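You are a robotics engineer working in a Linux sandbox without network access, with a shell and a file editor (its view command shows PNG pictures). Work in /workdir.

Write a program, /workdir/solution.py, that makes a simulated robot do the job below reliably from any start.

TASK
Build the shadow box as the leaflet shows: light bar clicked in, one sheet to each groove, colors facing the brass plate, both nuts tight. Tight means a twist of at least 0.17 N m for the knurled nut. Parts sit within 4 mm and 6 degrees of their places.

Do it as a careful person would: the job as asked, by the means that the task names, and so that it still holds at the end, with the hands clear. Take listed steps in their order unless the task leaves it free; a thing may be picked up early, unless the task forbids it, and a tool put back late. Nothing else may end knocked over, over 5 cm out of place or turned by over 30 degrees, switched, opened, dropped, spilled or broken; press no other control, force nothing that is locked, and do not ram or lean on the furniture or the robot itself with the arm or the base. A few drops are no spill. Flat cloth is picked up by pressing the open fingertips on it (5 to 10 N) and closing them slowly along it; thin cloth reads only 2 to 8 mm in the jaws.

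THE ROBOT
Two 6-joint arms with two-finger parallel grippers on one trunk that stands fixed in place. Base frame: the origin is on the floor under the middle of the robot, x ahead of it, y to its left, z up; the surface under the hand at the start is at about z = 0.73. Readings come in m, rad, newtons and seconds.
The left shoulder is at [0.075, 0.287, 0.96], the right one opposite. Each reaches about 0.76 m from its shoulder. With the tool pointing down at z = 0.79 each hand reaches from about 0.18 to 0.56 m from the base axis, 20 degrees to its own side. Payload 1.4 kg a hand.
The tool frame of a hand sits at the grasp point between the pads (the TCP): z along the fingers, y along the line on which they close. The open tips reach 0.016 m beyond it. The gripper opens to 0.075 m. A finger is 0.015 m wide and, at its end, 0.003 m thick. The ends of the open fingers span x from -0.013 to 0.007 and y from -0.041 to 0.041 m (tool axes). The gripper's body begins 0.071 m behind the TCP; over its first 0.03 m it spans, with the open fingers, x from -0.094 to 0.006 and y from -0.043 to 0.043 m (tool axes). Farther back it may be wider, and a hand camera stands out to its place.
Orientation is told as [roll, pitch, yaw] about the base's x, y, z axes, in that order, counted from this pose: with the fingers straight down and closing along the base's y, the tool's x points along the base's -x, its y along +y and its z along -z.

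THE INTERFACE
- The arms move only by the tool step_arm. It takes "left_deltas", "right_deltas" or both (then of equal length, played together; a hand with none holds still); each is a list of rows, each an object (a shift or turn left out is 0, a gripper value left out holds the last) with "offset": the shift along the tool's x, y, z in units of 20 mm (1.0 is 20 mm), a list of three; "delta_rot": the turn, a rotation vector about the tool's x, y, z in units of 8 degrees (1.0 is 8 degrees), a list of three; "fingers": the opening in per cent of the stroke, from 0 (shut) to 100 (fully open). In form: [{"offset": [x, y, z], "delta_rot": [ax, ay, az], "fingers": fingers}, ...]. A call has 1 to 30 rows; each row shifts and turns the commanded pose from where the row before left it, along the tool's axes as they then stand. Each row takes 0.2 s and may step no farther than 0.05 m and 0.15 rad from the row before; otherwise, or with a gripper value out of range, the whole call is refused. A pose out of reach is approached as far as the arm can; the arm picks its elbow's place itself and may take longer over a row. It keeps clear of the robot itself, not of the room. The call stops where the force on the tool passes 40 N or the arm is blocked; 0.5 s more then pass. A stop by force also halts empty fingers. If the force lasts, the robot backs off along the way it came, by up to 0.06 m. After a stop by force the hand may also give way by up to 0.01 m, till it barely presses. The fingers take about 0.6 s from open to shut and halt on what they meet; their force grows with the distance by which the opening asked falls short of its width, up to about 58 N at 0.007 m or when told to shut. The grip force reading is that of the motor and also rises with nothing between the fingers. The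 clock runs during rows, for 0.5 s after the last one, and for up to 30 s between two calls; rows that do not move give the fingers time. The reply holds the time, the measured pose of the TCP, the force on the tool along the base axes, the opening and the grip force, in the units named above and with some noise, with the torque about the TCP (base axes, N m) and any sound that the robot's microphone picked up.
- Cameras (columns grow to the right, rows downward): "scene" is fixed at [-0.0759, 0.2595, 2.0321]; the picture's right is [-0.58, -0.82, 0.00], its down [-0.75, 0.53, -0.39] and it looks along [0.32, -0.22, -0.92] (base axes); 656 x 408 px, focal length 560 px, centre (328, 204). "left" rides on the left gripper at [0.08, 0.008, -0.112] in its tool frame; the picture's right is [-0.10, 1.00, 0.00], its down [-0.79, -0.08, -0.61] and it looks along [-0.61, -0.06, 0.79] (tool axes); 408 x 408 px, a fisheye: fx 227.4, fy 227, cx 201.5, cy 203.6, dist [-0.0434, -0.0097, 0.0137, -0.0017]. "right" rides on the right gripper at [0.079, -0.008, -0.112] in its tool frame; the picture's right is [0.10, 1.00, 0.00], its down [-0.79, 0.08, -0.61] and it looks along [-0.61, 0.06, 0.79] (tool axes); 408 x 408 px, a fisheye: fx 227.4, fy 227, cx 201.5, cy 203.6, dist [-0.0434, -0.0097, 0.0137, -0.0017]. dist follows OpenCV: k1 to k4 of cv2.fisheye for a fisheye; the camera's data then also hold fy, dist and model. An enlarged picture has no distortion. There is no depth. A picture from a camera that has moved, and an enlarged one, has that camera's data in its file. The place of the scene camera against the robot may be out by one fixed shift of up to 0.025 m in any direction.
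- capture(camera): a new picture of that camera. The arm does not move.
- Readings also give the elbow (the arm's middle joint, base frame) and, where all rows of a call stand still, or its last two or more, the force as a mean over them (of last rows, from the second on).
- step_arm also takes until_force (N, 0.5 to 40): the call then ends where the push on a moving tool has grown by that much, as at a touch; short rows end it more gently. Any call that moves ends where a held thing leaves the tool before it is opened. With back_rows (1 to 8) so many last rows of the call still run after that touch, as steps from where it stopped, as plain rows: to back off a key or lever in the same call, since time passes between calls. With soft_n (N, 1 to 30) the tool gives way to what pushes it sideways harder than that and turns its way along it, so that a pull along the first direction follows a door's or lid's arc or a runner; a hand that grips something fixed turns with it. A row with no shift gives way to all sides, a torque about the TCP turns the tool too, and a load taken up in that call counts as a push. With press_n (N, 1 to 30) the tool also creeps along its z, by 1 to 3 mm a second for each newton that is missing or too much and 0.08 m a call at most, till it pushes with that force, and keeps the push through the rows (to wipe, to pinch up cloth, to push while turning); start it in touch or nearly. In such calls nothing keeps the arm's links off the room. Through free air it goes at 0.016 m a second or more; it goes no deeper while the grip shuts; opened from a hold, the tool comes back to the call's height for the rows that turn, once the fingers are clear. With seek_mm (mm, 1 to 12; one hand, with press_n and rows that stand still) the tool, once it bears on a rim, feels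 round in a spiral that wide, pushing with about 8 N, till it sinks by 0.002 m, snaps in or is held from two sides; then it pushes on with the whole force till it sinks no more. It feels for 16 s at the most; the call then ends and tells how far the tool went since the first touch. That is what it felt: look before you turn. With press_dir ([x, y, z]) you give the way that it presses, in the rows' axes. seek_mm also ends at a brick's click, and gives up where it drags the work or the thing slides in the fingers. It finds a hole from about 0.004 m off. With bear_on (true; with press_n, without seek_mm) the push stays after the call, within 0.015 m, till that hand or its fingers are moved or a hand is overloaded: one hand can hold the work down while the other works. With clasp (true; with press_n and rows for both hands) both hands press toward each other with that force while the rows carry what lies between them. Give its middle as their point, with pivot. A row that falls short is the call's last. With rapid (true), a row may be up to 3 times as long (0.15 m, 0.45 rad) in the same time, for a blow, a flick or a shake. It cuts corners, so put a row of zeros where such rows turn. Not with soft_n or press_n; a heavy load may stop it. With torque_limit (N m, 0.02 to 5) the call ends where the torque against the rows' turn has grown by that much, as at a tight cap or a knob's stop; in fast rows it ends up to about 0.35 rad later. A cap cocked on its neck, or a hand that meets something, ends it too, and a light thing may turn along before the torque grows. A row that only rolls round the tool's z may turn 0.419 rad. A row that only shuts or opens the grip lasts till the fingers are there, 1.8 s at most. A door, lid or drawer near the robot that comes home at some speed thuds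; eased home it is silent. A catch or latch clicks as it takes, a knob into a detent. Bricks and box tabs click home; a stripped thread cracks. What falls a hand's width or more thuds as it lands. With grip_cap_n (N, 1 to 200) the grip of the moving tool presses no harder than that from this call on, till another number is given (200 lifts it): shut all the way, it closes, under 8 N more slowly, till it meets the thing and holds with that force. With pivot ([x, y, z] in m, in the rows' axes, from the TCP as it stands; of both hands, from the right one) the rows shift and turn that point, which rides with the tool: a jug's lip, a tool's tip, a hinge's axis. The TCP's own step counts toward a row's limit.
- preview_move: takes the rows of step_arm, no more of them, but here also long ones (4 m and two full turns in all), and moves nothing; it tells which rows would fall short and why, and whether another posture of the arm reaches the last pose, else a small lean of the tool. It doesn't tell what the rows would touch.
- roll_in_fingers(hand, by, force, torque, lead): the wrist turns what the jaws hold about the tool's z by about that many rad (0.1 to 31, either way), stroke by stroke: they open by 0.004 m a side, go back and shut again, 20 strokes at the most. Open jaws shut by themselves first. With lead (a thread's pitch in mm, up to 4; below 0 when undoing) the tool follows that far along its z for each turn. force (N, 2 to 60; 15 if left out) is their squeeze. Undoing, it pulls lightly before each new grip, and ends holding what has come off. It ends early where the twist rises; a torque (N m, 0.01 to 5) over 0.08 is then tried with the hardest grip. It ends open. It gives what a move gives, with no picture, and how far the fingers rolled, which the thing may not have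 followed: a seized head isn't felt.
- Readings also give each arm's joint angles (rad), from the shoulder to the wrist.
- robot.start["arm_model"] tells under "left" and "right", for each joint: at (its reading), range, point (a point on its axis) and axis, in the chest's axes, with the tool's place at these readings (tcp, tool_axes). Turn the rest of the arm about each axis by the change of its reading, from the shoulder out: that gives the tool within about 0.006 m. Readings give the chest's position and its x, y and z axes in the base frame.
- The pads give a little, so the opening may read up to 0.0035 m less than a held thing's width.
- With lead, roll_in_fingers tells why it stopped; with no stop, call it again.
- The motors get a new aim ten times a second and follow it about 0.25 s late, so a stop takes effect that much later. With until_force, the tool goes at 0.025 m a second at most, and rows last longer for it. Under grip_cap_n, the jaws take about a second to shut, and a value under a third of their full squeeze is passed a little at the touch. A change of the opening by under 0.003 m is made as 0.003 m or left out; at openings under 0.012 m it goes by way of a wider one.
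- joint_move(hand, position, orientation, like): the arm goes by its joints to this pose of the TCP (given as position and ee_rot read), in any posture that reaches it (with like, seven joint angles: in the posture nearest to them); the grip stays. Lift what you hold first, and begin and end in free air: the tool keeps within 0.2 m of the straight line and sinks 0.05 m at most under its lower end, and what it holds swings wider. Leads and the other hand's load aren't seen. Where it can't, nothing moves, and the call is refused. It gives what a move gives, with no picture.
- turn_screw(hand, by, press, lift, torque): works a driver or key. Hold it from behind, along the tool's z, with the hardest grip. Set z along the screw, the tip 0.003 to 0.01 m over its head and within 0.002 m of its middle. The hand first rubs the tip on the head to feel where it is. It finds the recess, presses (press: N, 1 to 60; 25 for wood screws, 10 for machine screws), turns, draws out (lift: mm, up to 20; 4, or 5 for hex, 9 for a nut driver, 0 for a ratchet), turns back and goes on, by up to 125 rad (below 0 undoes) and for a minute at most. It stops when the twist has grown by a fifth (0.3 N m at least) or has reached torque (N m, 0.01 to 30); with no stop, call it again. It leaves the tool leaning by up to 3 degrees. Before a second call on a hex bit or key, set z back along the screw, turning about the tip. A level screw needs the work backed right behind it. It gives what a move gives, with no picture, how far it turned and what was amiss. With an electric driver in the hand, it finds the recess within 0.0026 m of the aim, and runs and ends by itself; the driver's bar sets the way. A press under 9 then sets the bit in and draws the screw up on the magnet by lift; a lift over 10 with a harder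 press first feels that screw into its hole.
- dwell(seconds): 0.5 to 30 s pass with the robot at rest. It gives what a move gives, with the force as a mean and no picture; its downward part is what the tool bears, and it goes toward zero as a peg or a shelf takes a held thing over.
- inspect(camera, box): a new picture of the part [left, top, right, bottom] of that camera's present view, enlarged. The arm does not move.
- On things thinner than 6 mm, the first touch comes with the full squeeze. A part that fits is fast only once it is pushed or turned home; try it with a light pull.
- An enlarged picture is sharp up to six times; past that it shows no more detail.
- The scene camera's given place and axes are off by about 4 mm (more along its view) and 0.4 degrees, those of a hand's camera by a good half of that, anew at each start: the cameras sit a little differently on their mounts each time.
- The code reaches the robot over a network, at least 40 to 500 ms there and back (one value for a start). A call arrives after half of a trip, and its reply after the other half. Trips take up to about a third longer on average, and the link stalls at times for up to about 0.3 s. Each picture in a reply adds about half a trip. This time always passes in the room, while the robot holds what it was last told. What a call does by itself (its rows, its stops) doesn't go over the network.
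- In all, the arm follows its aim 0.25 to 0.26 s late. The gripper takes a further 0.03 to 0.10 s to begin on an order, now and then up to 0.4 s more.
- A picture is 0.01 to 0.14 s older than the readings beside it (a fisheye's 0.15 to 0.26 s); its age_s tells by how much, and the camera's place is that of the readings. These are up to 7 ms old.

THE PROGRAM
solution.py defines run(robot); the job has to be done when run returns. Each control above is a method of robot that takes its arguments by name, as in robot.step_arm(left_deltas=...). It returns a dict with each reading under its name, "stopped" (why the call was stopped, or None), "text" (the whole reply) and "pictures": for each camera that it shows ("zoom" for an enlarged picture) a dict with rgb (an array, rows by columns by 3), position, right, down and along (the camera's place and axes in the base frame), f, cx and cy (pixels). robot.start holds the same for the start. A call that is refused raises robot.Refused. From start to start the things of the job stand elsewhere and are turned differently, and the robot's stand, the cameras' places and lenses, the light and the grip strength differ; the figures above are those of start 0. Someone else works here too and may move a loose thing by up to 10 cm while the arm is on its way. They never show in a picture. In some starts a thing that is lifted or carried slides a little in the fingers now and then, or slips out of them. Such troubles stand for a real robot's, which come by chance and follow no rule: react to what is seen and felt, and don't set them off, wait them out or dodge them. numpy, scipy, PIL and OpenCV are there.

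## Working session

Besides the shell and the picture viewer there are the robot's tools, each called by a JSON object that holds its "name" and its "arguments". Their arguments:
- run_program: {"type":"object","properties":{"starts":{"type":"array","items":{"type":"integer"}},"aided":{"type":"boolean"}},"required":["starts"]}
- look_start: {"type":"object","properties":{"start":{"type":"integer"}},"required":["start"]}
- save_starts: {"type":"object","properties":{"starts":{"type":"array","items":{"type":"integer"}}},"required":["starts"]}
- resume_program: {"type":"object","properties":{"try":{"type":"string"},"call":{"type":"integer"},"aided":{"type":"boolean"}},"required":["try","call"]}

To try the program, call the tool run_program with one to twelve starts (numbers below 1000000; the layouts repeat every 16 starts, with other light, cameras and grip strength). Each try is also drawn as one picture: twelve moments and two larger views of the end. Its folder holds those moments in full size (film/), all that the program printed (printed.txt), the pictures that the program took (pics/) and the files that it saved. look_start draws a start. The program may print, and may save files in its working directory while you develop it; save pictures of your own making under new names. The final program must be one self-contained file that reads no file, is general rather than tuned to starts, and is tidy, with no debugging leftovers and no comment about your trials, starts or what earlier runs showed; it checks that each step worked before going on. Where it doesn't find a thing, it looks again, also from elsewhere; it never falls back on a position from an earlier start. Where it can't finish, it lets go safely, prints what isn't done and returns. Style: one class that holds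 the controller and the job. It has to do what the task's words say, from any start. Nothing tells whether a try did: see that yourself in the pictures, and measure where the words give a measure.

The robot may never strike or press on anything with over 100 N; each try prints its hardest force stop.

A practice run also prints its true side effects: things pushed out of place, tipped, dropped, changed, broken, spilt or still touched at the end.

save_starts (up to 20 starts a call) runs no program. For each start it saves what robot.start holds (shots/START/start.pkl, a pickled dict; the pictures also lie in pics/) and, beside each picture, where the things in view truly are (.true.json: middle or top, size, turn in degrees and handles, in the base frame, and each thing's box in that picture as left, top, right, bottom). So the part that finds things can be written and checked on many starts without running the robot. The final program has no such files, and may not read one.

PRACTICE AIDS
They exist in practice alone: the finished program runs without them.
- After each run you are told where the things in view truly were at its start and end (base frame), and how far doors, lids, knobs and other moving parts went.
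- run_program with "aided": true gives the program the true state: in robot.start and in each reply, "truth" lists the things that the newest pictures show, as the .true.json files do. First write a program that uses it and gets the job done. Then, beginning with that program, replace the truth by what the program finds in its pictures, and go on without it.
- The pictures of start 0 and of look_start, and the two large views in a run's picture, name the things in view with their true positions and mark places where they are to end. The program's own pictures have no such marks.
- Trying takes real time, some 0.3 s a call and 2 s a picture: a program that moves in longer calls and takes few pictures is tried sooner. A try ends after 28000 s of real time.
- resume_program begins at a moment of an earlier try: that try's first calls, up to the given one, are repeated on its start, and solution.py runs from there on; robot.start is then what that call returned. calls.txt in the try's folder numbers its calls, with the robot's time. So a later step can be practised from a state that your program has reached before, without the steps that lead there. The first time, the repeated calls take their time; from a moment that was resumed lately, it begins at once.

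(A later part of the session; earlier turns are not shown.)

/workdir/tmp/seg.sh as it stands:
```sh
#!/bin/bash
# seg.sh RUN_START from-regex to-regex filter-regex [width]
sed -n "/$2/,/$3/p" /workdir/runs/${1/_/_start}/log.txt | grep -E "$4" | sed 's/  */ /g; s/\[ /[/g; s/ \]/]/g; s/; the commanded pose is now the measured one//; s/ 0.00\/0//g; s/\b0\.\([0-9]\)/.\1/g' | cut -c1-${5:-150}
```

View /workdir/runs/072_start137/film.png

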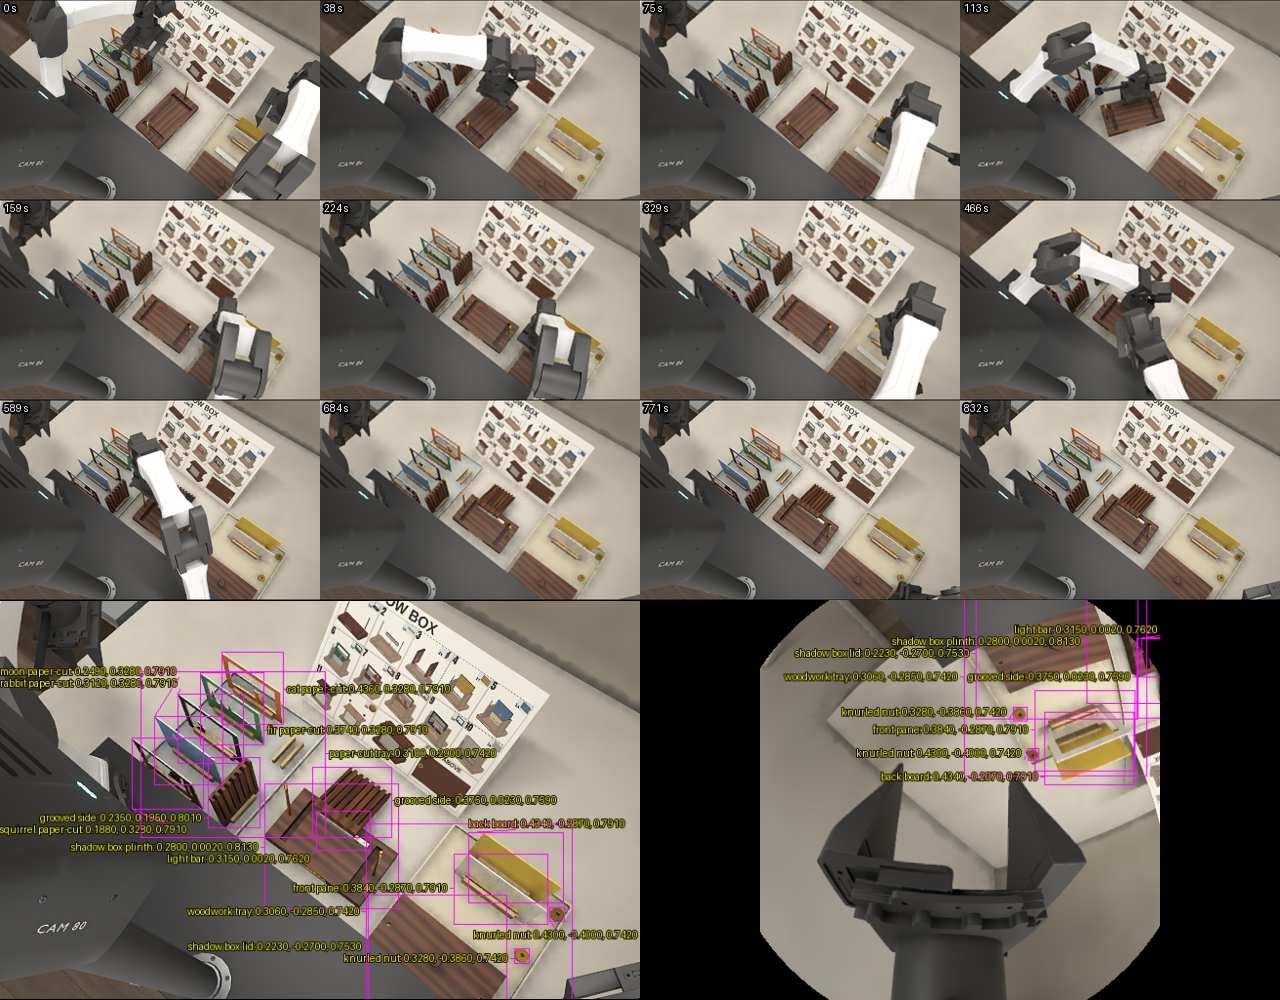

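```bash
cd /workdir && for s in 136 138 139; do echo "--$s"; grep -E "probe|pick berth.*\[|^!!|DROPPED" runs/072_start$s/log.txt | sed "s/\b0\.\([0-9]\)/.\1/g; s/@.*//; s/['{}]//g" | cut -c1-140; done; tmp/seg.sh 072_137 'DROPPED' 'end t' '^!!|pick|front|see|truth|grip' 175 | head -30
```

```text
--136
   #197 DROPPED
!! right side: the right arm has stopped: out of reach 
 pick berth right right side True [61] q0.69 first .69 n534
 probe right back board: [.81, .74, .67, .75], moon: [.30, .69, .41, .64]
   DROPPED moon
!! moon: dropped 
 pick berth right moon True [114] q0.28 first .28 n723 [115] q0.82 first .95 n867
   DROPPED fir
!! fir: dropped 
 pick berth right fir True [127] q0.20 first .20 n369 [128] q0.81 first .97 n858
 probe right fir: [.81, .76, .61, .78], squirrel: [.61, .57, .21, .32]
 probe right cat: [.79, .76, .76, .76], rabbit: [.35, .42, .16, .57]
 probe right front pane: [.74, .76, .75, .76]
!! lid: the right arm has stopped: stopped in row 6 (right hand): the held thing left the tool; the commanded pose is now the measured one 
   DROPPED lid
!! lid: dropped 
 pick berth right lid True [200] q0.78 first .78 n255
--138
   #267 DROPPED
!! right side: the right arm has stopped: out of reach 
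 pick berth right right side True [107] q0.60 first .60 n401
   DROPPED back board
!! back board: dropped 
 pick berth right back board True [146] q0.02 first .02 n550 [147] q0.77 first .88 n799
 probe right back board: [.77, .71, .73, .73], moon: [.34, .05, .47, .06]
 probe right fir: [.78, .71, .74, .72], squirrel: [.59, .34, .21, .53]
   DROPPED squirrel
!! squirrel: dropped 
 pick berth right squirrel True [193] q0.30 first .30 n755 [194] q0.77 first .96 n825
!! cat: the fingers have missed the cat 
 pick berth left cat True [205] q0.68 first .68 n611
 probe right cat: [.75, .73, .65, .75], rabbit: [.34, .54, .20, .55]
 probe right front pane: [.63, .69, .70, .72]
   DROPPED lid
!! lid: dropped 
 pick berth right lid True [255] q0.68 first .70 n153
--139
   #227 DROPPED
!! right side: the right arm has stopped: out of reach 
 pick berth left right side True [93] q0.74 first .77 n489
   DROPPED back board
!! back board: dropped 
 pick berth left back board True [132] q0.00 first .00 n0 [133] q0.80 first .87 n864
 probe left back board: [.81, .79, .50, .81], moon: [.30, .57, .50, .20]
   DROPPED fir
!! fir: dropped 
 pick berth left fir True [162] q0.13 first .13 n843 [163] q0.81 first .96 n780
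 probe left fir: [.79, .79, .50, .81], squirrel: [.60, .54, .47, .10]
 probe left cat: [.80, .79, .72, .82], rabbit: [.69, .53, .43, .57]
 probe left front pane: [.75, .77, .66, .83]
   DROPPED lid
!! lid: dropped 
 pick berth left lid True [231] q0.70 first .70 n182
!! right side: the right arm has stopped: out of reach @fit_side>take_to>take>rise>glide>play>play
 truth#350 grooved side [375 23 759 1 109]
 ?? model off: squirrel [-129. -1. 0.] right side [87. 28. -73.] moon [56. -1. 0.] fir [119. -1. 0.] cat [57. -1. 0.] front pane [-54. 8. 0.] rabbit [-129. -0. 0.] back board 
 grip right .0 -> .0 (37 N)
 pick berth right right side False [169] q0.15 first .15 n456
 pick[180] right right side at [278. -77. 758.] -137 .19 .07 .24 .24 .27 .26 .18 .28 .14 .57 .24 .17 .35 .35 .42 .28 .17 .15 .21 .34 .39 .16 .39 .17 .46 .15 .15 .26 .17 .50 .1
 grip right 75.0 -> 74.9 (0 N)
 front[226] right side 78.0 34/.62 7/.46
!! right side: the fingers do not get round the right side @fit_side>take_to>take>set_right>take_up
 ?? model off: squirrel [-129. -0. 0.] right side [97. 101. -21.] moon [56. -1. 0.] fir [119. -0. 0.] cat [57. -0. 0.] front pane [-53. 8. 0.] rabbit [-129. -0. 0.] back board
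 grip right .0 -> .0 (43 N)
 pick berth right right side False
 pick[241] right right side at [157. -217. 743.] -101 .20 .07 .27 .12 .27 .31 .29 .21 .65 .19 .14 .30 .25 .68 .32 .14 .40 .21 .46 .23 .07 .25 .25 .49 .12 .16 .12 .21 .48 .30 .
 grip right 75.0 -> 75.0 (0 N)
 front[282] right side -141.0 37/.64 38/.64
!! right side: the fingers do not get round the right side @fit_side>take_to>take>set_right>take_up
 ?? model off: squirrel [-129. -0. 0.] right side [84. 244. -12.] moon [56. -1. 0.] fir [119. -1. 0.] cat [57. -0. 0.] front pane [-54. 8. 0.] rabbit [-129. -0. 0.] back board
 grip right .0 -> .0 (44 N)
 pick berth right right side False
 pick[297] right right side at [156. -354. 744.] -110 .68 .30 .21 .29 .20 .28 .25 .29 .33 .22 .15 .08 .16 .72 .16 .17 .07 .23 .28 .11 .27 .34 .15 .61 .25 .04 .06 .25 .45 .17 .
 grip right 75.0 -> 74.6 (0 N)
 front[338] right side -76.0 62/.70 42/.68
 grip right 30.0 -> 30.1 (0 N)
 see[339] right q0.65/.69/.85 n86 s1.3 right side [4.5 8. .5] [.35 .74 .64] 
 see[340] right q0.83 n68 s0.4 right side [0. .3 .1] [-.1 -.05 -.01] 
 truth#553 shadow box lid [222 -280 753 -91 0]
 truth#554 shadow box lid [223 -270 753 -92 0]
 grip right .0 -> .0 (43 N)
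 grip right 30.0 -> 29.8 (0 N)
!! right side: the fingers have missed the right side @fit_side>take_to>take>set_right>take_up>take_hold
```

```bash
cd /workdir && grep -n "^def shape" -A48 src/b_shapes.py; grep -n "^SIDE\b" -B2 -A4 src/b_shapes.py; grep -n "^SIDE =" -A4 src/b_shapes.py; grep -n "def edge_pinches" -A12 src/*.py; grep -n "^PLINTH\|^BAR\|^LID =" -A4 src/b_shapes.py; grep "pick\[180\]" runs/072_start137/log.txt | sed "s/\b0\.\([0-9]\)/.\1/g"; grep "^==" runs/072_start137/log.txt; python3 tmp/w.py 3 1.0 072_137=169:172 raw
```

```text
54:def shape(*pieces, width=0, colour=None, fallen=()):
55-    """Edges to be seen, planes that hide, boxes to keep clear of, and the ways it may rest."""
56-    hulls = [hull for piece in pieces for hull in piece.hulls]
57-    corners = np.vstack([hull.points[hull.vertices] for hull in hulls])
58-    along = Y if np.ptp(corners[:, 1]) > np.ptp(corners[:, 0]) + MM else X
59-    rests = [spin(along * angle * DEG) for angle in (0, *fallen)]
60-    rests = [frame(-carry(rest, corners.mean(0)) * (1, 1, 0) * (k > 0)
61-                   - Z * carry(rest, corners)[:, 2].min()) @ rest for k, rest in enumerate(rests)]
62-    return SimpleNamespace(edges=np.array([e for piece in pieces for e in piece.edges], float),
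63-                           planes=[np.unique(hull.equations.round(7), axis=0) for hull in hulls],
64-                           boxes=np.array([(hull.min_bound, hull.max_bound) for hull in hulls]),
65-                           corners=corners, skin=skin(hulls), along=along, rests=rests,
66-                           width=width * MM, colour=colour)
67-
68-
69-def both(size):
70-    return -size, size
71-
72-
73-def plinth_shape():
74-    plate = [(x, -62.6, z) for x, z in ((-35, 6), (35, 6), (35, 20), (-35, 20))]
75-    pieces = [block(both(112), both(62), (0, 26), tone=-1),
76-              rectangle(both(60.4), (30.45, 39.55), 26), lines(plate, -Y)]
77-    for s in both(1):
78-        rings = [ring(s * 99, 0, z, radius, 16) for z, radius in ((25, 3), (164.5, 3), (167, 1.5))]
79-        pieces += [rectangle((s * 71, s * 85.5), both(50.25), 26), solid(np.vstack(rings))]
80-    return shape(*pieces, width=22.5, colour=WALNUT)
81-
82-
83-def side_shape():
84-    body = block(both(7), both(50), (0, 132), tone=-1)
85-    body.edges = [e for e in body.edges if min(e[0], e[3]) < 0 or min(e[2], e[5]) < MM]
86-    teeth, grooves = [(7, -50, 132)], []
87-    for y in np.arange(-3, 4) * 14:
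88-        teeth += [(7, y - 3.8, 132), (-1, y - 3.8, 132), (-1, y + 3.8, 132), (7, y + 3.8, 132)]
89-        wall = [(3.8, 132), (1.75, 123), (1.75, 17)]
90-        groove = [(7, y - w, z) for w, z in wall] + [(7, y + w, z) for w, z in wall[::-1]]
91-        grooves.append(lines(groove, X, closed=False))
92-    return shape(body, *grooves, lines(teeth + [(7, 50, 132)], Z, closed=False), width=14,
93-                 colour=WALNUT, fallen=both(30) + both(90))
94-
95-
96-def bar_shape():
97-    places = (np.arange(8) - 3.5) * LAMP_PITCH / MM
98-    lamps = [rectangle((x - 2.63, x + 2.63), both(2.63), 18.2) for x in places]
99-    return shape(block(both(60), both(4.3), (0, 18)), *lamps, width=8.6, colour=WHITE, fallen=[90])
100-
101-
102-def lid_shape():
src/b_shapes.py:143:def edge_pinches(half, highest, yaw=0):
src/b_shapes.py-144-    """Grasps of a plate by its faces, along its foot and its upright edges."""
src/b_shapes.py-145-    spots = [(s * (half - 12), z, 90 * s) for s in both(1) for z in np.linspace(12, highest, 4)]
src/b_shapes.py-146-    spots += [(x, 12, 180) for x in (12 - half, 0, half - 12)]
src/b_shapes.py-147-    return [spot(yaw=yaw) @ spot(x * MM, 0, z * MM) @ spin(Y * (angle + skew) * DEG)
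src/b_shapes.py-148-            @ pinch(0 * Z, way)
src/b_shapes.py-149-            for x, z, angle in spots for skew in (-50, -25, 0, 25, 50) for way in (0, np.pi)]
src/b_shapes.py-150-
src/b_shapes.py-151-
src/b_shapes.py-152-def room_between(first, second, pose):
src/b_shapes.py-153-    """The least gap between two shapes, the second at a pose in the frame of the first."""
src/b_shapes.py-154-    return min((carry(motion, form.skin) @ planes[:, :3].T + planes[:, 3]).max(1).min()
src/b_shapes.py-155-               for form, other, motion in ((second, first, pose), (first, second, inverse(pose)))
166:PLINTH, SIDE, BAR, LID, NUT = plinth_shape(), side_shape(), bar_shape(), lid_shape(), nut_shape()
167-SHEET = shape(block(both(76.4), both(1.2), (0, 112)), width=2.4, fallen=(90, 80, 65, 40))
168-# A sheet stands only where it was put, but it may fall flat across the racks.
169-SHEET.rests[0] = lifted(SHEET.rests[1], 19 * MM)
170-SHEET_BORDER = MM * np.array([(x, -1.2, z) for x in range(-70, 71, 10) for z in range(67, 108, 10)
 pick[180] right right side at [278. -77. 758.] -137 .19 .07 .24 .24 .27 .26 .18 .28 .14 .57 .24 .17 .35 .35 .42 .28 .17 .15 .21 .34 .39 .16 .39 .17 .46 .15 .15 .26 .17 .50 .12 .17 .24 .25 .54 .13 .11 .08 .23 .48 .24 .13 .43 .12 .50 .21 .18 .24 .24 .09 .26 .06 .35 .04 .16 ev 38
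== find the parts: checkpoint 71 t=93 cpu=16
== turn the plinth: checkpoint 96 t=130 cpu=18
== before recovery ('light bar',): checkpoint 110 t=166 cpu=24
== before recovery (): checkpoint 150 t=232 cpu=50
== before recovery ('light bar',): checkpoint 189 t=295 cpu=74
== click in the light bar: checkpoint 311 t=509 cpu=145
== before recovery (): checkpoint 350 t=589 cpu=151
== before recovery ('right side',): checkpoint 418 t=642 cpu=175
== before recovery ('right side',): checkpoint 483 t=697 cpu=200
== before recovery ('right side',): checkpoint 556 t=771 cpu=225
```

View /workdir/tmp/m.png

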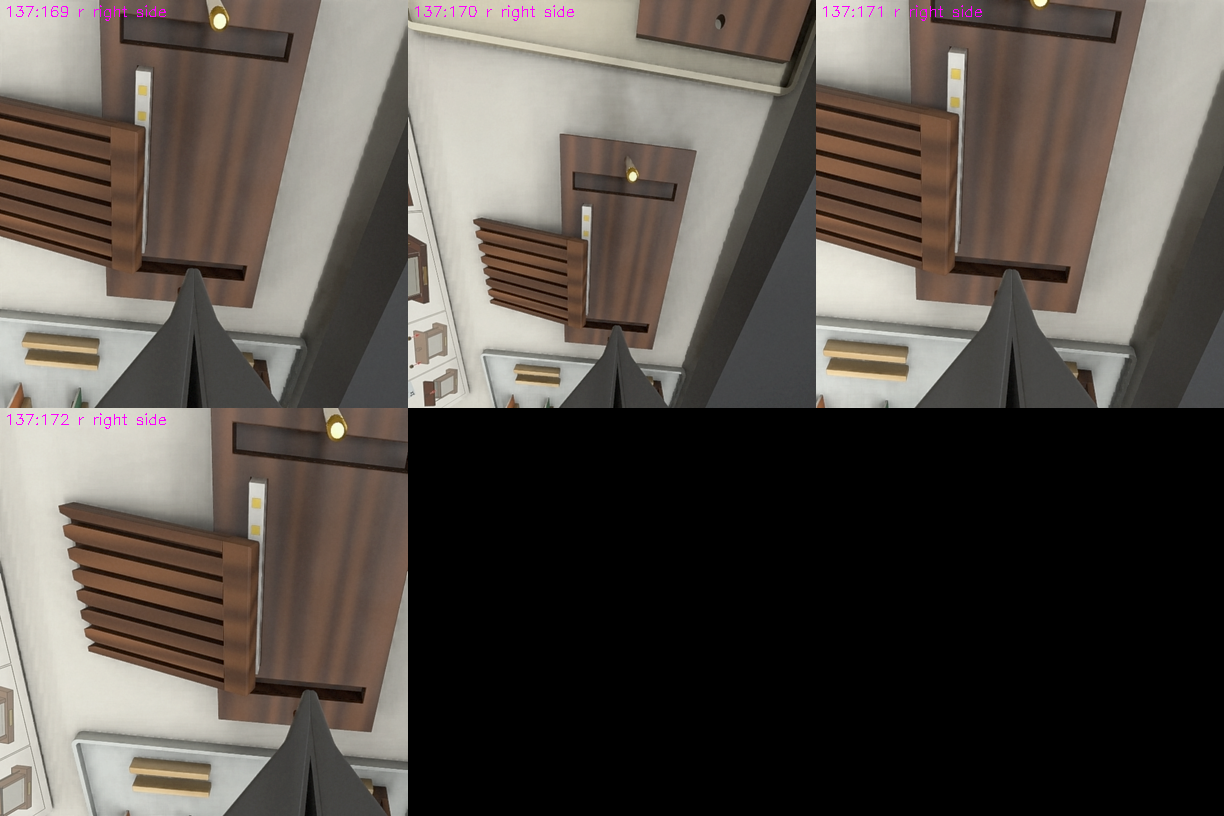

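```bash
cd /workdir && ls src && wc -l src/*.py && cat src/g_find.py
```

```text
a_math.py
b_shapes.py
c_vision.py
d_filter.py
e_motion.py
f_plan.py
g_find.py
h_hold.py
i_seat.py
j_steps.py
k_main.py
   216 src/a_math.py
   190 src/b_shapes.py
   166 src/c_vision.py
   369 src/d_filter.py
   131 src/e_motion.py
   152 src/f_plan.py
   271 src/g_find.py
   274 src/h_hold.py
   126 src/i_seat.py
   221 src/j_steps.py
    81 src/k_main.py
  2197 total

    # ------------------------------------------------------------ finding

    def likely_poses(self, picture, form, rest, middle, reach):
        """Poses of a resting shape within reach of a point that suit a picture, best first."""
        step, back = 1.5 * MM, inverse(self.camera(picture["hand"])[0])
        marks, courses, spots, halo = template(form, rest)
        span, rim = int(reach / step), int(np.linalg.norm(marks, axis=1).max() / step) + 8
        grid = (np.moveaxis(np.indices([2 * (span + rim) + 1] * 2), 0, -1) - span - rim) * step

        @lru_cache(maxsize=None)
        def layers(height):
            points = np.dstack([grid, np.full(grid.shape[:2], height * MM)]) + middle
            pixels = project(picture, carry(back, points))
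            view, shown = pick(picture["smooth"], pixels), in_picture(picture, pixels, 4)
            colour = likeness(view, form.colour) if form.colour else 0
            return [layer * shown for layer in (*edge_fields(view), colour)]

        def mean(points, yaw, kinds=repeat(8)):
            cells = np.round(points @ turn(Z * yaw)[:2].T / step).astype(int) + rim
            return sum(layers(round(z / MM))[kind][i:i + 2 * span:2, j:j + 2 * span:2] / len(points)
                       for (i, j), z, kind in zip(cells, points[:, 2], kinds))

        yaws = np.arange(0, 360, 4) * DEG
        scores = np.array([mean(marks, yaw, np.round((courses + yaw) / np.pi * 8).astype(int) % 8)
                           + mean(spots, yaw) - 0.6 * np.max([mean(side, yaw) for side in halo], 0)
                           for yaw in yaws])
        while True:
            k, i, j = np.unravel_index(scores.argmax(), scores.shape)
            yield spot(*middle + np.array([2 * i - span, 2 * j - span, 0]) * step, yaws[k]) @ rest
            alike = abs(np.sin(yaws - yaws[k])) * rim * step < 0.04
            scores[alike, max(i - 5, 0):i + 6, max(j - 5, 0):j + 6] = -1

    def suppose(self, hand, name, pose):
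        """Enters a part where a hand's camera shows it, so that it shares that camera's error."""
        doubt = spread(7, 7, 6, 5, 5, 5) if name in self.strayed else spread(4, 4, 0.3, yaw=2.5)
        self.put(name, pose, spread(2.5, 12, 0.3, yaw=2.5) if name == "light bar" else doubt)
        camera, slopes = self.camera(hand)
        ray, flow = (pose - camera)[:3, 3], adjoint(frame(-pose[:3, 3])) @ slopes
        mixing, index = np.eye(len(self.covariance)), self.parts[name].index
        shared = np.vstack([flow[:3] - np.outer(ray / ray[2], flow[2]), np.outer(Z, flow[5])])
        mixing[index:index + 6] += adjoint(frame(rotation=pose[:3, :3].T)) @ shared
        self.covariance = mixing @ self.covariance @ mixing.T

    def either_way(self, hand, name, pose):
        """The better fit of a part to a close-up: at this pose, or turned half round.

        A sheet's outline is the same either way, so it is tried as it is.
        The bar's lamps repeat, so the bar is tried at several places along its length.
        """
        self.suppose(hand, name, pose)
        points, fits = self.outline(name, 0.02), []
        picture, middle = self.photo(hand, points), (points.min(0) + points.max(0)) / 2
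        shifts = np.arange(-20, 21, 5) * MM if name == "light bar" else [0]
        for way, shift in product([0] if name in SHEETS else (0, np.pi), shifts):
            self.suppose(hand, name, swivel(middle, Z * way) @ pose @ spot(shift))
            fits.append(self.match(picture, self.woodwork(name)))
        return max(fits, key=lambda fit: fit.evidence)

    def tell_face(self, hand, name, landing):
        """Settles how a fallen sheet lies: its ends as before, and its colour on its front.

        A sheet that is alike on both faces is taken to have its foot toward its landing point.
        """
        picture, pose = self.photo(hand, self.outline(name)), self.where(name)
        faces = tint([SHEETS[name], PAPER if name in RACKED["left"] else SHEETS[name]])
        votes, middle = 0, SHEET.corners.mean(0)
        for side in both(1):
            colours = self.colours_at(picture, name, SHEET_BORDER * (1, side, 1))
            from_front, from_back = cdist(faces, tint(colours))
            votes += side * np.sign(from_back - from_front).sum()
        if pose[1, 0] > 0:
            pose, votes = pose @ swivel(middle, Z * np.pi), -votes
        if (votes or pose[:3, 2] @ (carry(pose, middle) - landing)) < 0:
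            pose = pose @ swivel(middle, X * np.pi)
        self.suppose(hand, name, pose)
        self.see(picture, name)

    def woodwork(self, base, *but):
        """A part with the wooden parts that it bears."""
        return [base] + [name for name in self.load(base)
                         if self.parts[name].form.colour == WALNUT and name not in but]

    def ground(self, name, point):
        """The height of the broad top that a part would stand on at a point, and whose it is."""
        tops = [(TABLE, None)]
        for other, form in self.things().items():
            if name not in BASES and other != name and other in (*BASES, "lid"):
                pose, (low, high) = self.where(other), form.boxes[0]
                if outside(carry(inverse(pose), point)[:2], low[:2], high[:2]) < 0:
                    tops.append((pose[2, 3] + high[2], other))
        return max(tops, key=lambda top: top[0])

    def taken(self, points, *but):
        """Tells for each point if some other thing is there."""
        return np.any([outside(carry(inverse(self.where(name)), points), *box) < 3 * MM
                       for name, form in self.things().items() if name not in but
                       for box in form.boxes], axis=0)

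    def in_berth(self, hand, name, last):
        """Tells if a lost part stands in its rack, or on a place on the box that it was over."""
        doubt = spread(5, 0.5, 0.2, 2.5, 0.1, 0.5) if name in SHEETS else spread(4, 4, 1, yaw=3)
        for pose, bearer in self.parts[name].berths:
            self.put(name, pose, doubt, bearer)
            if bearer != "plinth" or np.linalg.norm((self.where(name) - last)[:2, 3]) < 0.04:
                picture = self.photo(hand, self.outline(name, 0.03))
                fit = self.match(picture, [name, *self.woodwork(bearer, name, "lid")])
                if fit.quality > LIKELY:
                    self.adopt(fit)
                    self.strayed -= {name} & SHEETS.keys()
                    self.toppled -= {name}
                    return True
        return False

    def near_guesses(self, name, last):
        """A part may have sunk straight down; a plate may lean, with its foot on its rack."""
        part, plate = self.parts[name], name not in (*BASES, *LOOSE)
        if plate and part.origin is not None and np.linalg.norm((part.origin - last)[:2, 3]) < 0.1:
            last = part.origin
        height = carry(last, part.form.corners)[:, 2].min() - self.ground(name, last[:3, 3])[0]
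        return [lifted(last, -height)] + [
            lifted(last, 0.017 - height) @ spin(part.form.along * angle * DEG)
            for angle in (-33, 33, -55, 55) if plate]

    def pick_out(self, hand, name, last, reach):
        """Searches a hand's view for a part about its last pose; returns the best fit.

        A sheet that lies flat has to show very clearly, as a tray's edges can pass for it.
        """
        form, middle = self.parts[name].form, np.r_[last[:2, 3], self.ground(name, last[:3, 3])[0]]
        picture = self.photo(hand, None if name in BASES else middle + reach * COMPASS)
        guesses = zip(*[self.likely_poses(picture, form, rest, middle, reach)
                        for rest in form.rests])
        props, fits = [] if name in LOOSE else TRAYS.values(), []
        for rank, poses in zip(range(11), linked([self.near_guesses(name, last)], guesses)):
            for pose in poses:
                centre = carry(pose, form.boxes[0].mean(0))
                rise = (self.ground(name, centre)[0] - middle[2]) * (rank > 0)
                if name in BASES or not self.taken(centre + rise * Z, name, *props):
                    fits.append(self.either_way(hand, name, lifted(pose, rise)))
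                    fits[-1].likeness -= 0.2 * (rank > 0 and name in SHEETS)
            if any(fit.likeness > SURE + 0.1 * (name in self.strayed - SHEETS.keys())
                   for fit in fits):
                break
        return max(fits, key=lambda fit: fit.likeness, default=None)

    def hover(self, hand, point, yaw=90, back=0.03):
        """Holds a hand's camera high over a point, as near as the arm gets."""
        self.park(OTHER[hand])
        for share, height, tilt in product(np.linspace(0, 0.6, 16), (1.0, 0.96), (-8, 2)):
            axes = pointing(-yaw * DEG * HANDS[hand], tilt * DEG)
            place = np.maximum(point + back * axes[:, 0], (0.25, -1, height))
            pose = frame(place + share * (shoulder(hand) + 0.2 * X - place) * (1, 1, 0), axes)
            if self.reaches(hand, pose, 0.1):
                self.travel(hand, pose)
                self.grip(hand, 0)
                return
        raise Setback(f"the {hand} arm does not reach there")

    def find(self, hand, name):
        """Looks down on a part's last place from several sides, ever more widely."""
        last, pose, parent = self.where(name), self.parts[name].pose, self.parts[name].parent
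        views = [(50, -0.03), (20, 0.05)] if name in SHEETS else [(90, 0.03), (40, 0.03)]
        for view, reach in zip(views + [(90, 0.11), (0, 0.05)], (0.16, 0.18, 0.26, 0.26)):
            with suppress(Setback):
                self.hover(hand, last[:3, 3], *view)
            self.missing.discard(name)
            if self.in_berth(hand, name, last):
                return
            fit = self.pick_out(hand, name, last, reach)
            if fit and fit.likeness > LIKELY:
                self.adopt(fit)
                if name in SHEETS and self.where(name)[2, 2] < 0.97:
                    self.tell_face(hand, name, np.r_[last[:2, 3], TABLE])
                bearer = self.ground(name, self.outline(name).mean(0))[1]
                if bearer in TRAYS.values():
                    tilt = 2 if name in self.strayed else 0.02
                    self.attach(name, bearer, spread(1.5, 1.5, 0.3 + tilt, tilt, tilt, 1))
                self.toppled -= {name}
                self.toppled |= {name} if self.where(name)[2, 2] < 0.97 else set()
                return
            self.put(name, pose, spread(), parent)
            self.missing.add(name)
        raise Setback(f"the {name} is not to be found")

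    def find_front(self, hand, name):
        """Looks at a long side of a part, which shows which way it faces."""
        pose, form = self.where(name), self.parts[name].form
        along, (low, high) = pose[:3, :3] @ form.along, form.boxes[0]
        across, yaw = np.cross(Z, along) @ pose[:3, :3], np.arctan2(along[1], along[0]) / DEG
        spots = [(low + high) / 2 + (high - low) * (a * form.along + b * across)
                 for a in (-0.2, 0, 0.2) for b in both(0.52)]
        yaws = np.c_[fan(yaw - 90, 60), fan(yaw + 90, 60)].ravel()
        if not self.watch(hand, carry(pose, spots), yaws):
            raise Setback(f"the front of the {name} is not to be seen", name)
        if name in SHEETS:
            self.look(hand, name)
        else:
            self.adopt(self.either_way(hand, name, pose))

    def find_trays(self):
        for hand, tray in TRAYS.items():
            if tray in self.missing:
                self.find(hand, tray)
                for name in LOOSE:
                    if name in self.missing and self.parts[name].parent == tray:
                        with suppress(Setback):
                            self.find(hand, name)

    def nearer_hand(self, name):
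        """The hand that is nearer to a part, a free one first."""
        y = self.where(name)[1, 3]
        return min(HANDS, key=lambda hand: len(self.load(hand)) - HANDS[hand] * y)

    def find_plinth(self):
        if "plinth" in self.missing:
            hand = self.nearer_hand("plinth")
            self.find(hand, "plinth")
            self.find_front(hand, "plinth")
            self.park(hand)

    def calibrate(self, hand):
        """Shows a hand the plinth from two sides, which tells how its arm errs."""
        views = 0
        for yaw in (90, 20, 55, 0):
            self.hover(hand, self.where("plinth")[:3, 3], yaw)
            fits = [self.match(self.photo(hand, self.outline("plinth", margin)), ["plinth"])
                    for margin in (0.05, 0.03, 0.01)]
            fit = max(fits, key=lambda fit: fit.likeness)
            if fit.likeness > LIKELY:
                self.adopt(fit)
            views += self.look(hand, "plinth")
            if views == 2:
                return
        raise Setback(f"the {hand} camera does not see the plinth", "plinth")

    def survey(self):
        """Finds all things, first the plinth, whose clear edges show best how the arms err."""
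        for hand in HANDS:
            self.sight_fingers(hand)
            self.park(hand)
        self.find("right", "plinth")
        self.calibrate("right")
        self.calibrate("left")
        self.find_trays()
        x, y, _ = self.middle = np.mean([self.where(tray)[:3, 3] for tray in TRAYS.values()], 0)
        self.furniture += [box + (x, y, 0) for box in LEAFLET]
        self.park_both()
        self.find_front(self.nearer_hand("plinth"), "plinth")

    def begin(self, name, hand=None):
        """Finds what is missing of the things that a step needs, and parks the other hand."""
        self.find_trays()
        self.find_plinth()
        if name in self.missing:
            self.find(self.nearer_hand(name), name)
        if hand:
            self.park(OTHER[hand])

    def sort_sheets(self, hand):
        """Tells the sheets in a tray apart by their colours."""
        names, misfits = RACKED[hand], []
        borders = np.vstack([carry(self.where(name), SHEET_BORDER) for name in names])
        self.watch(hand, borders, fan(0, 45))
        for name in names:
            picture = self.photo(hand, self.outline(name))
            self.see(picture, name)
            colours = self.colours_at(picture, name, SHEET_BORDER)
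            misfits.append([-likeness(colours, SHEETS[other]).sum() for other in names])
        order = linear_sum_assignment(misfits)[1]
        self.parts.update(zip([names[k] for k in order], [self.parts[name] for name in names]))
```

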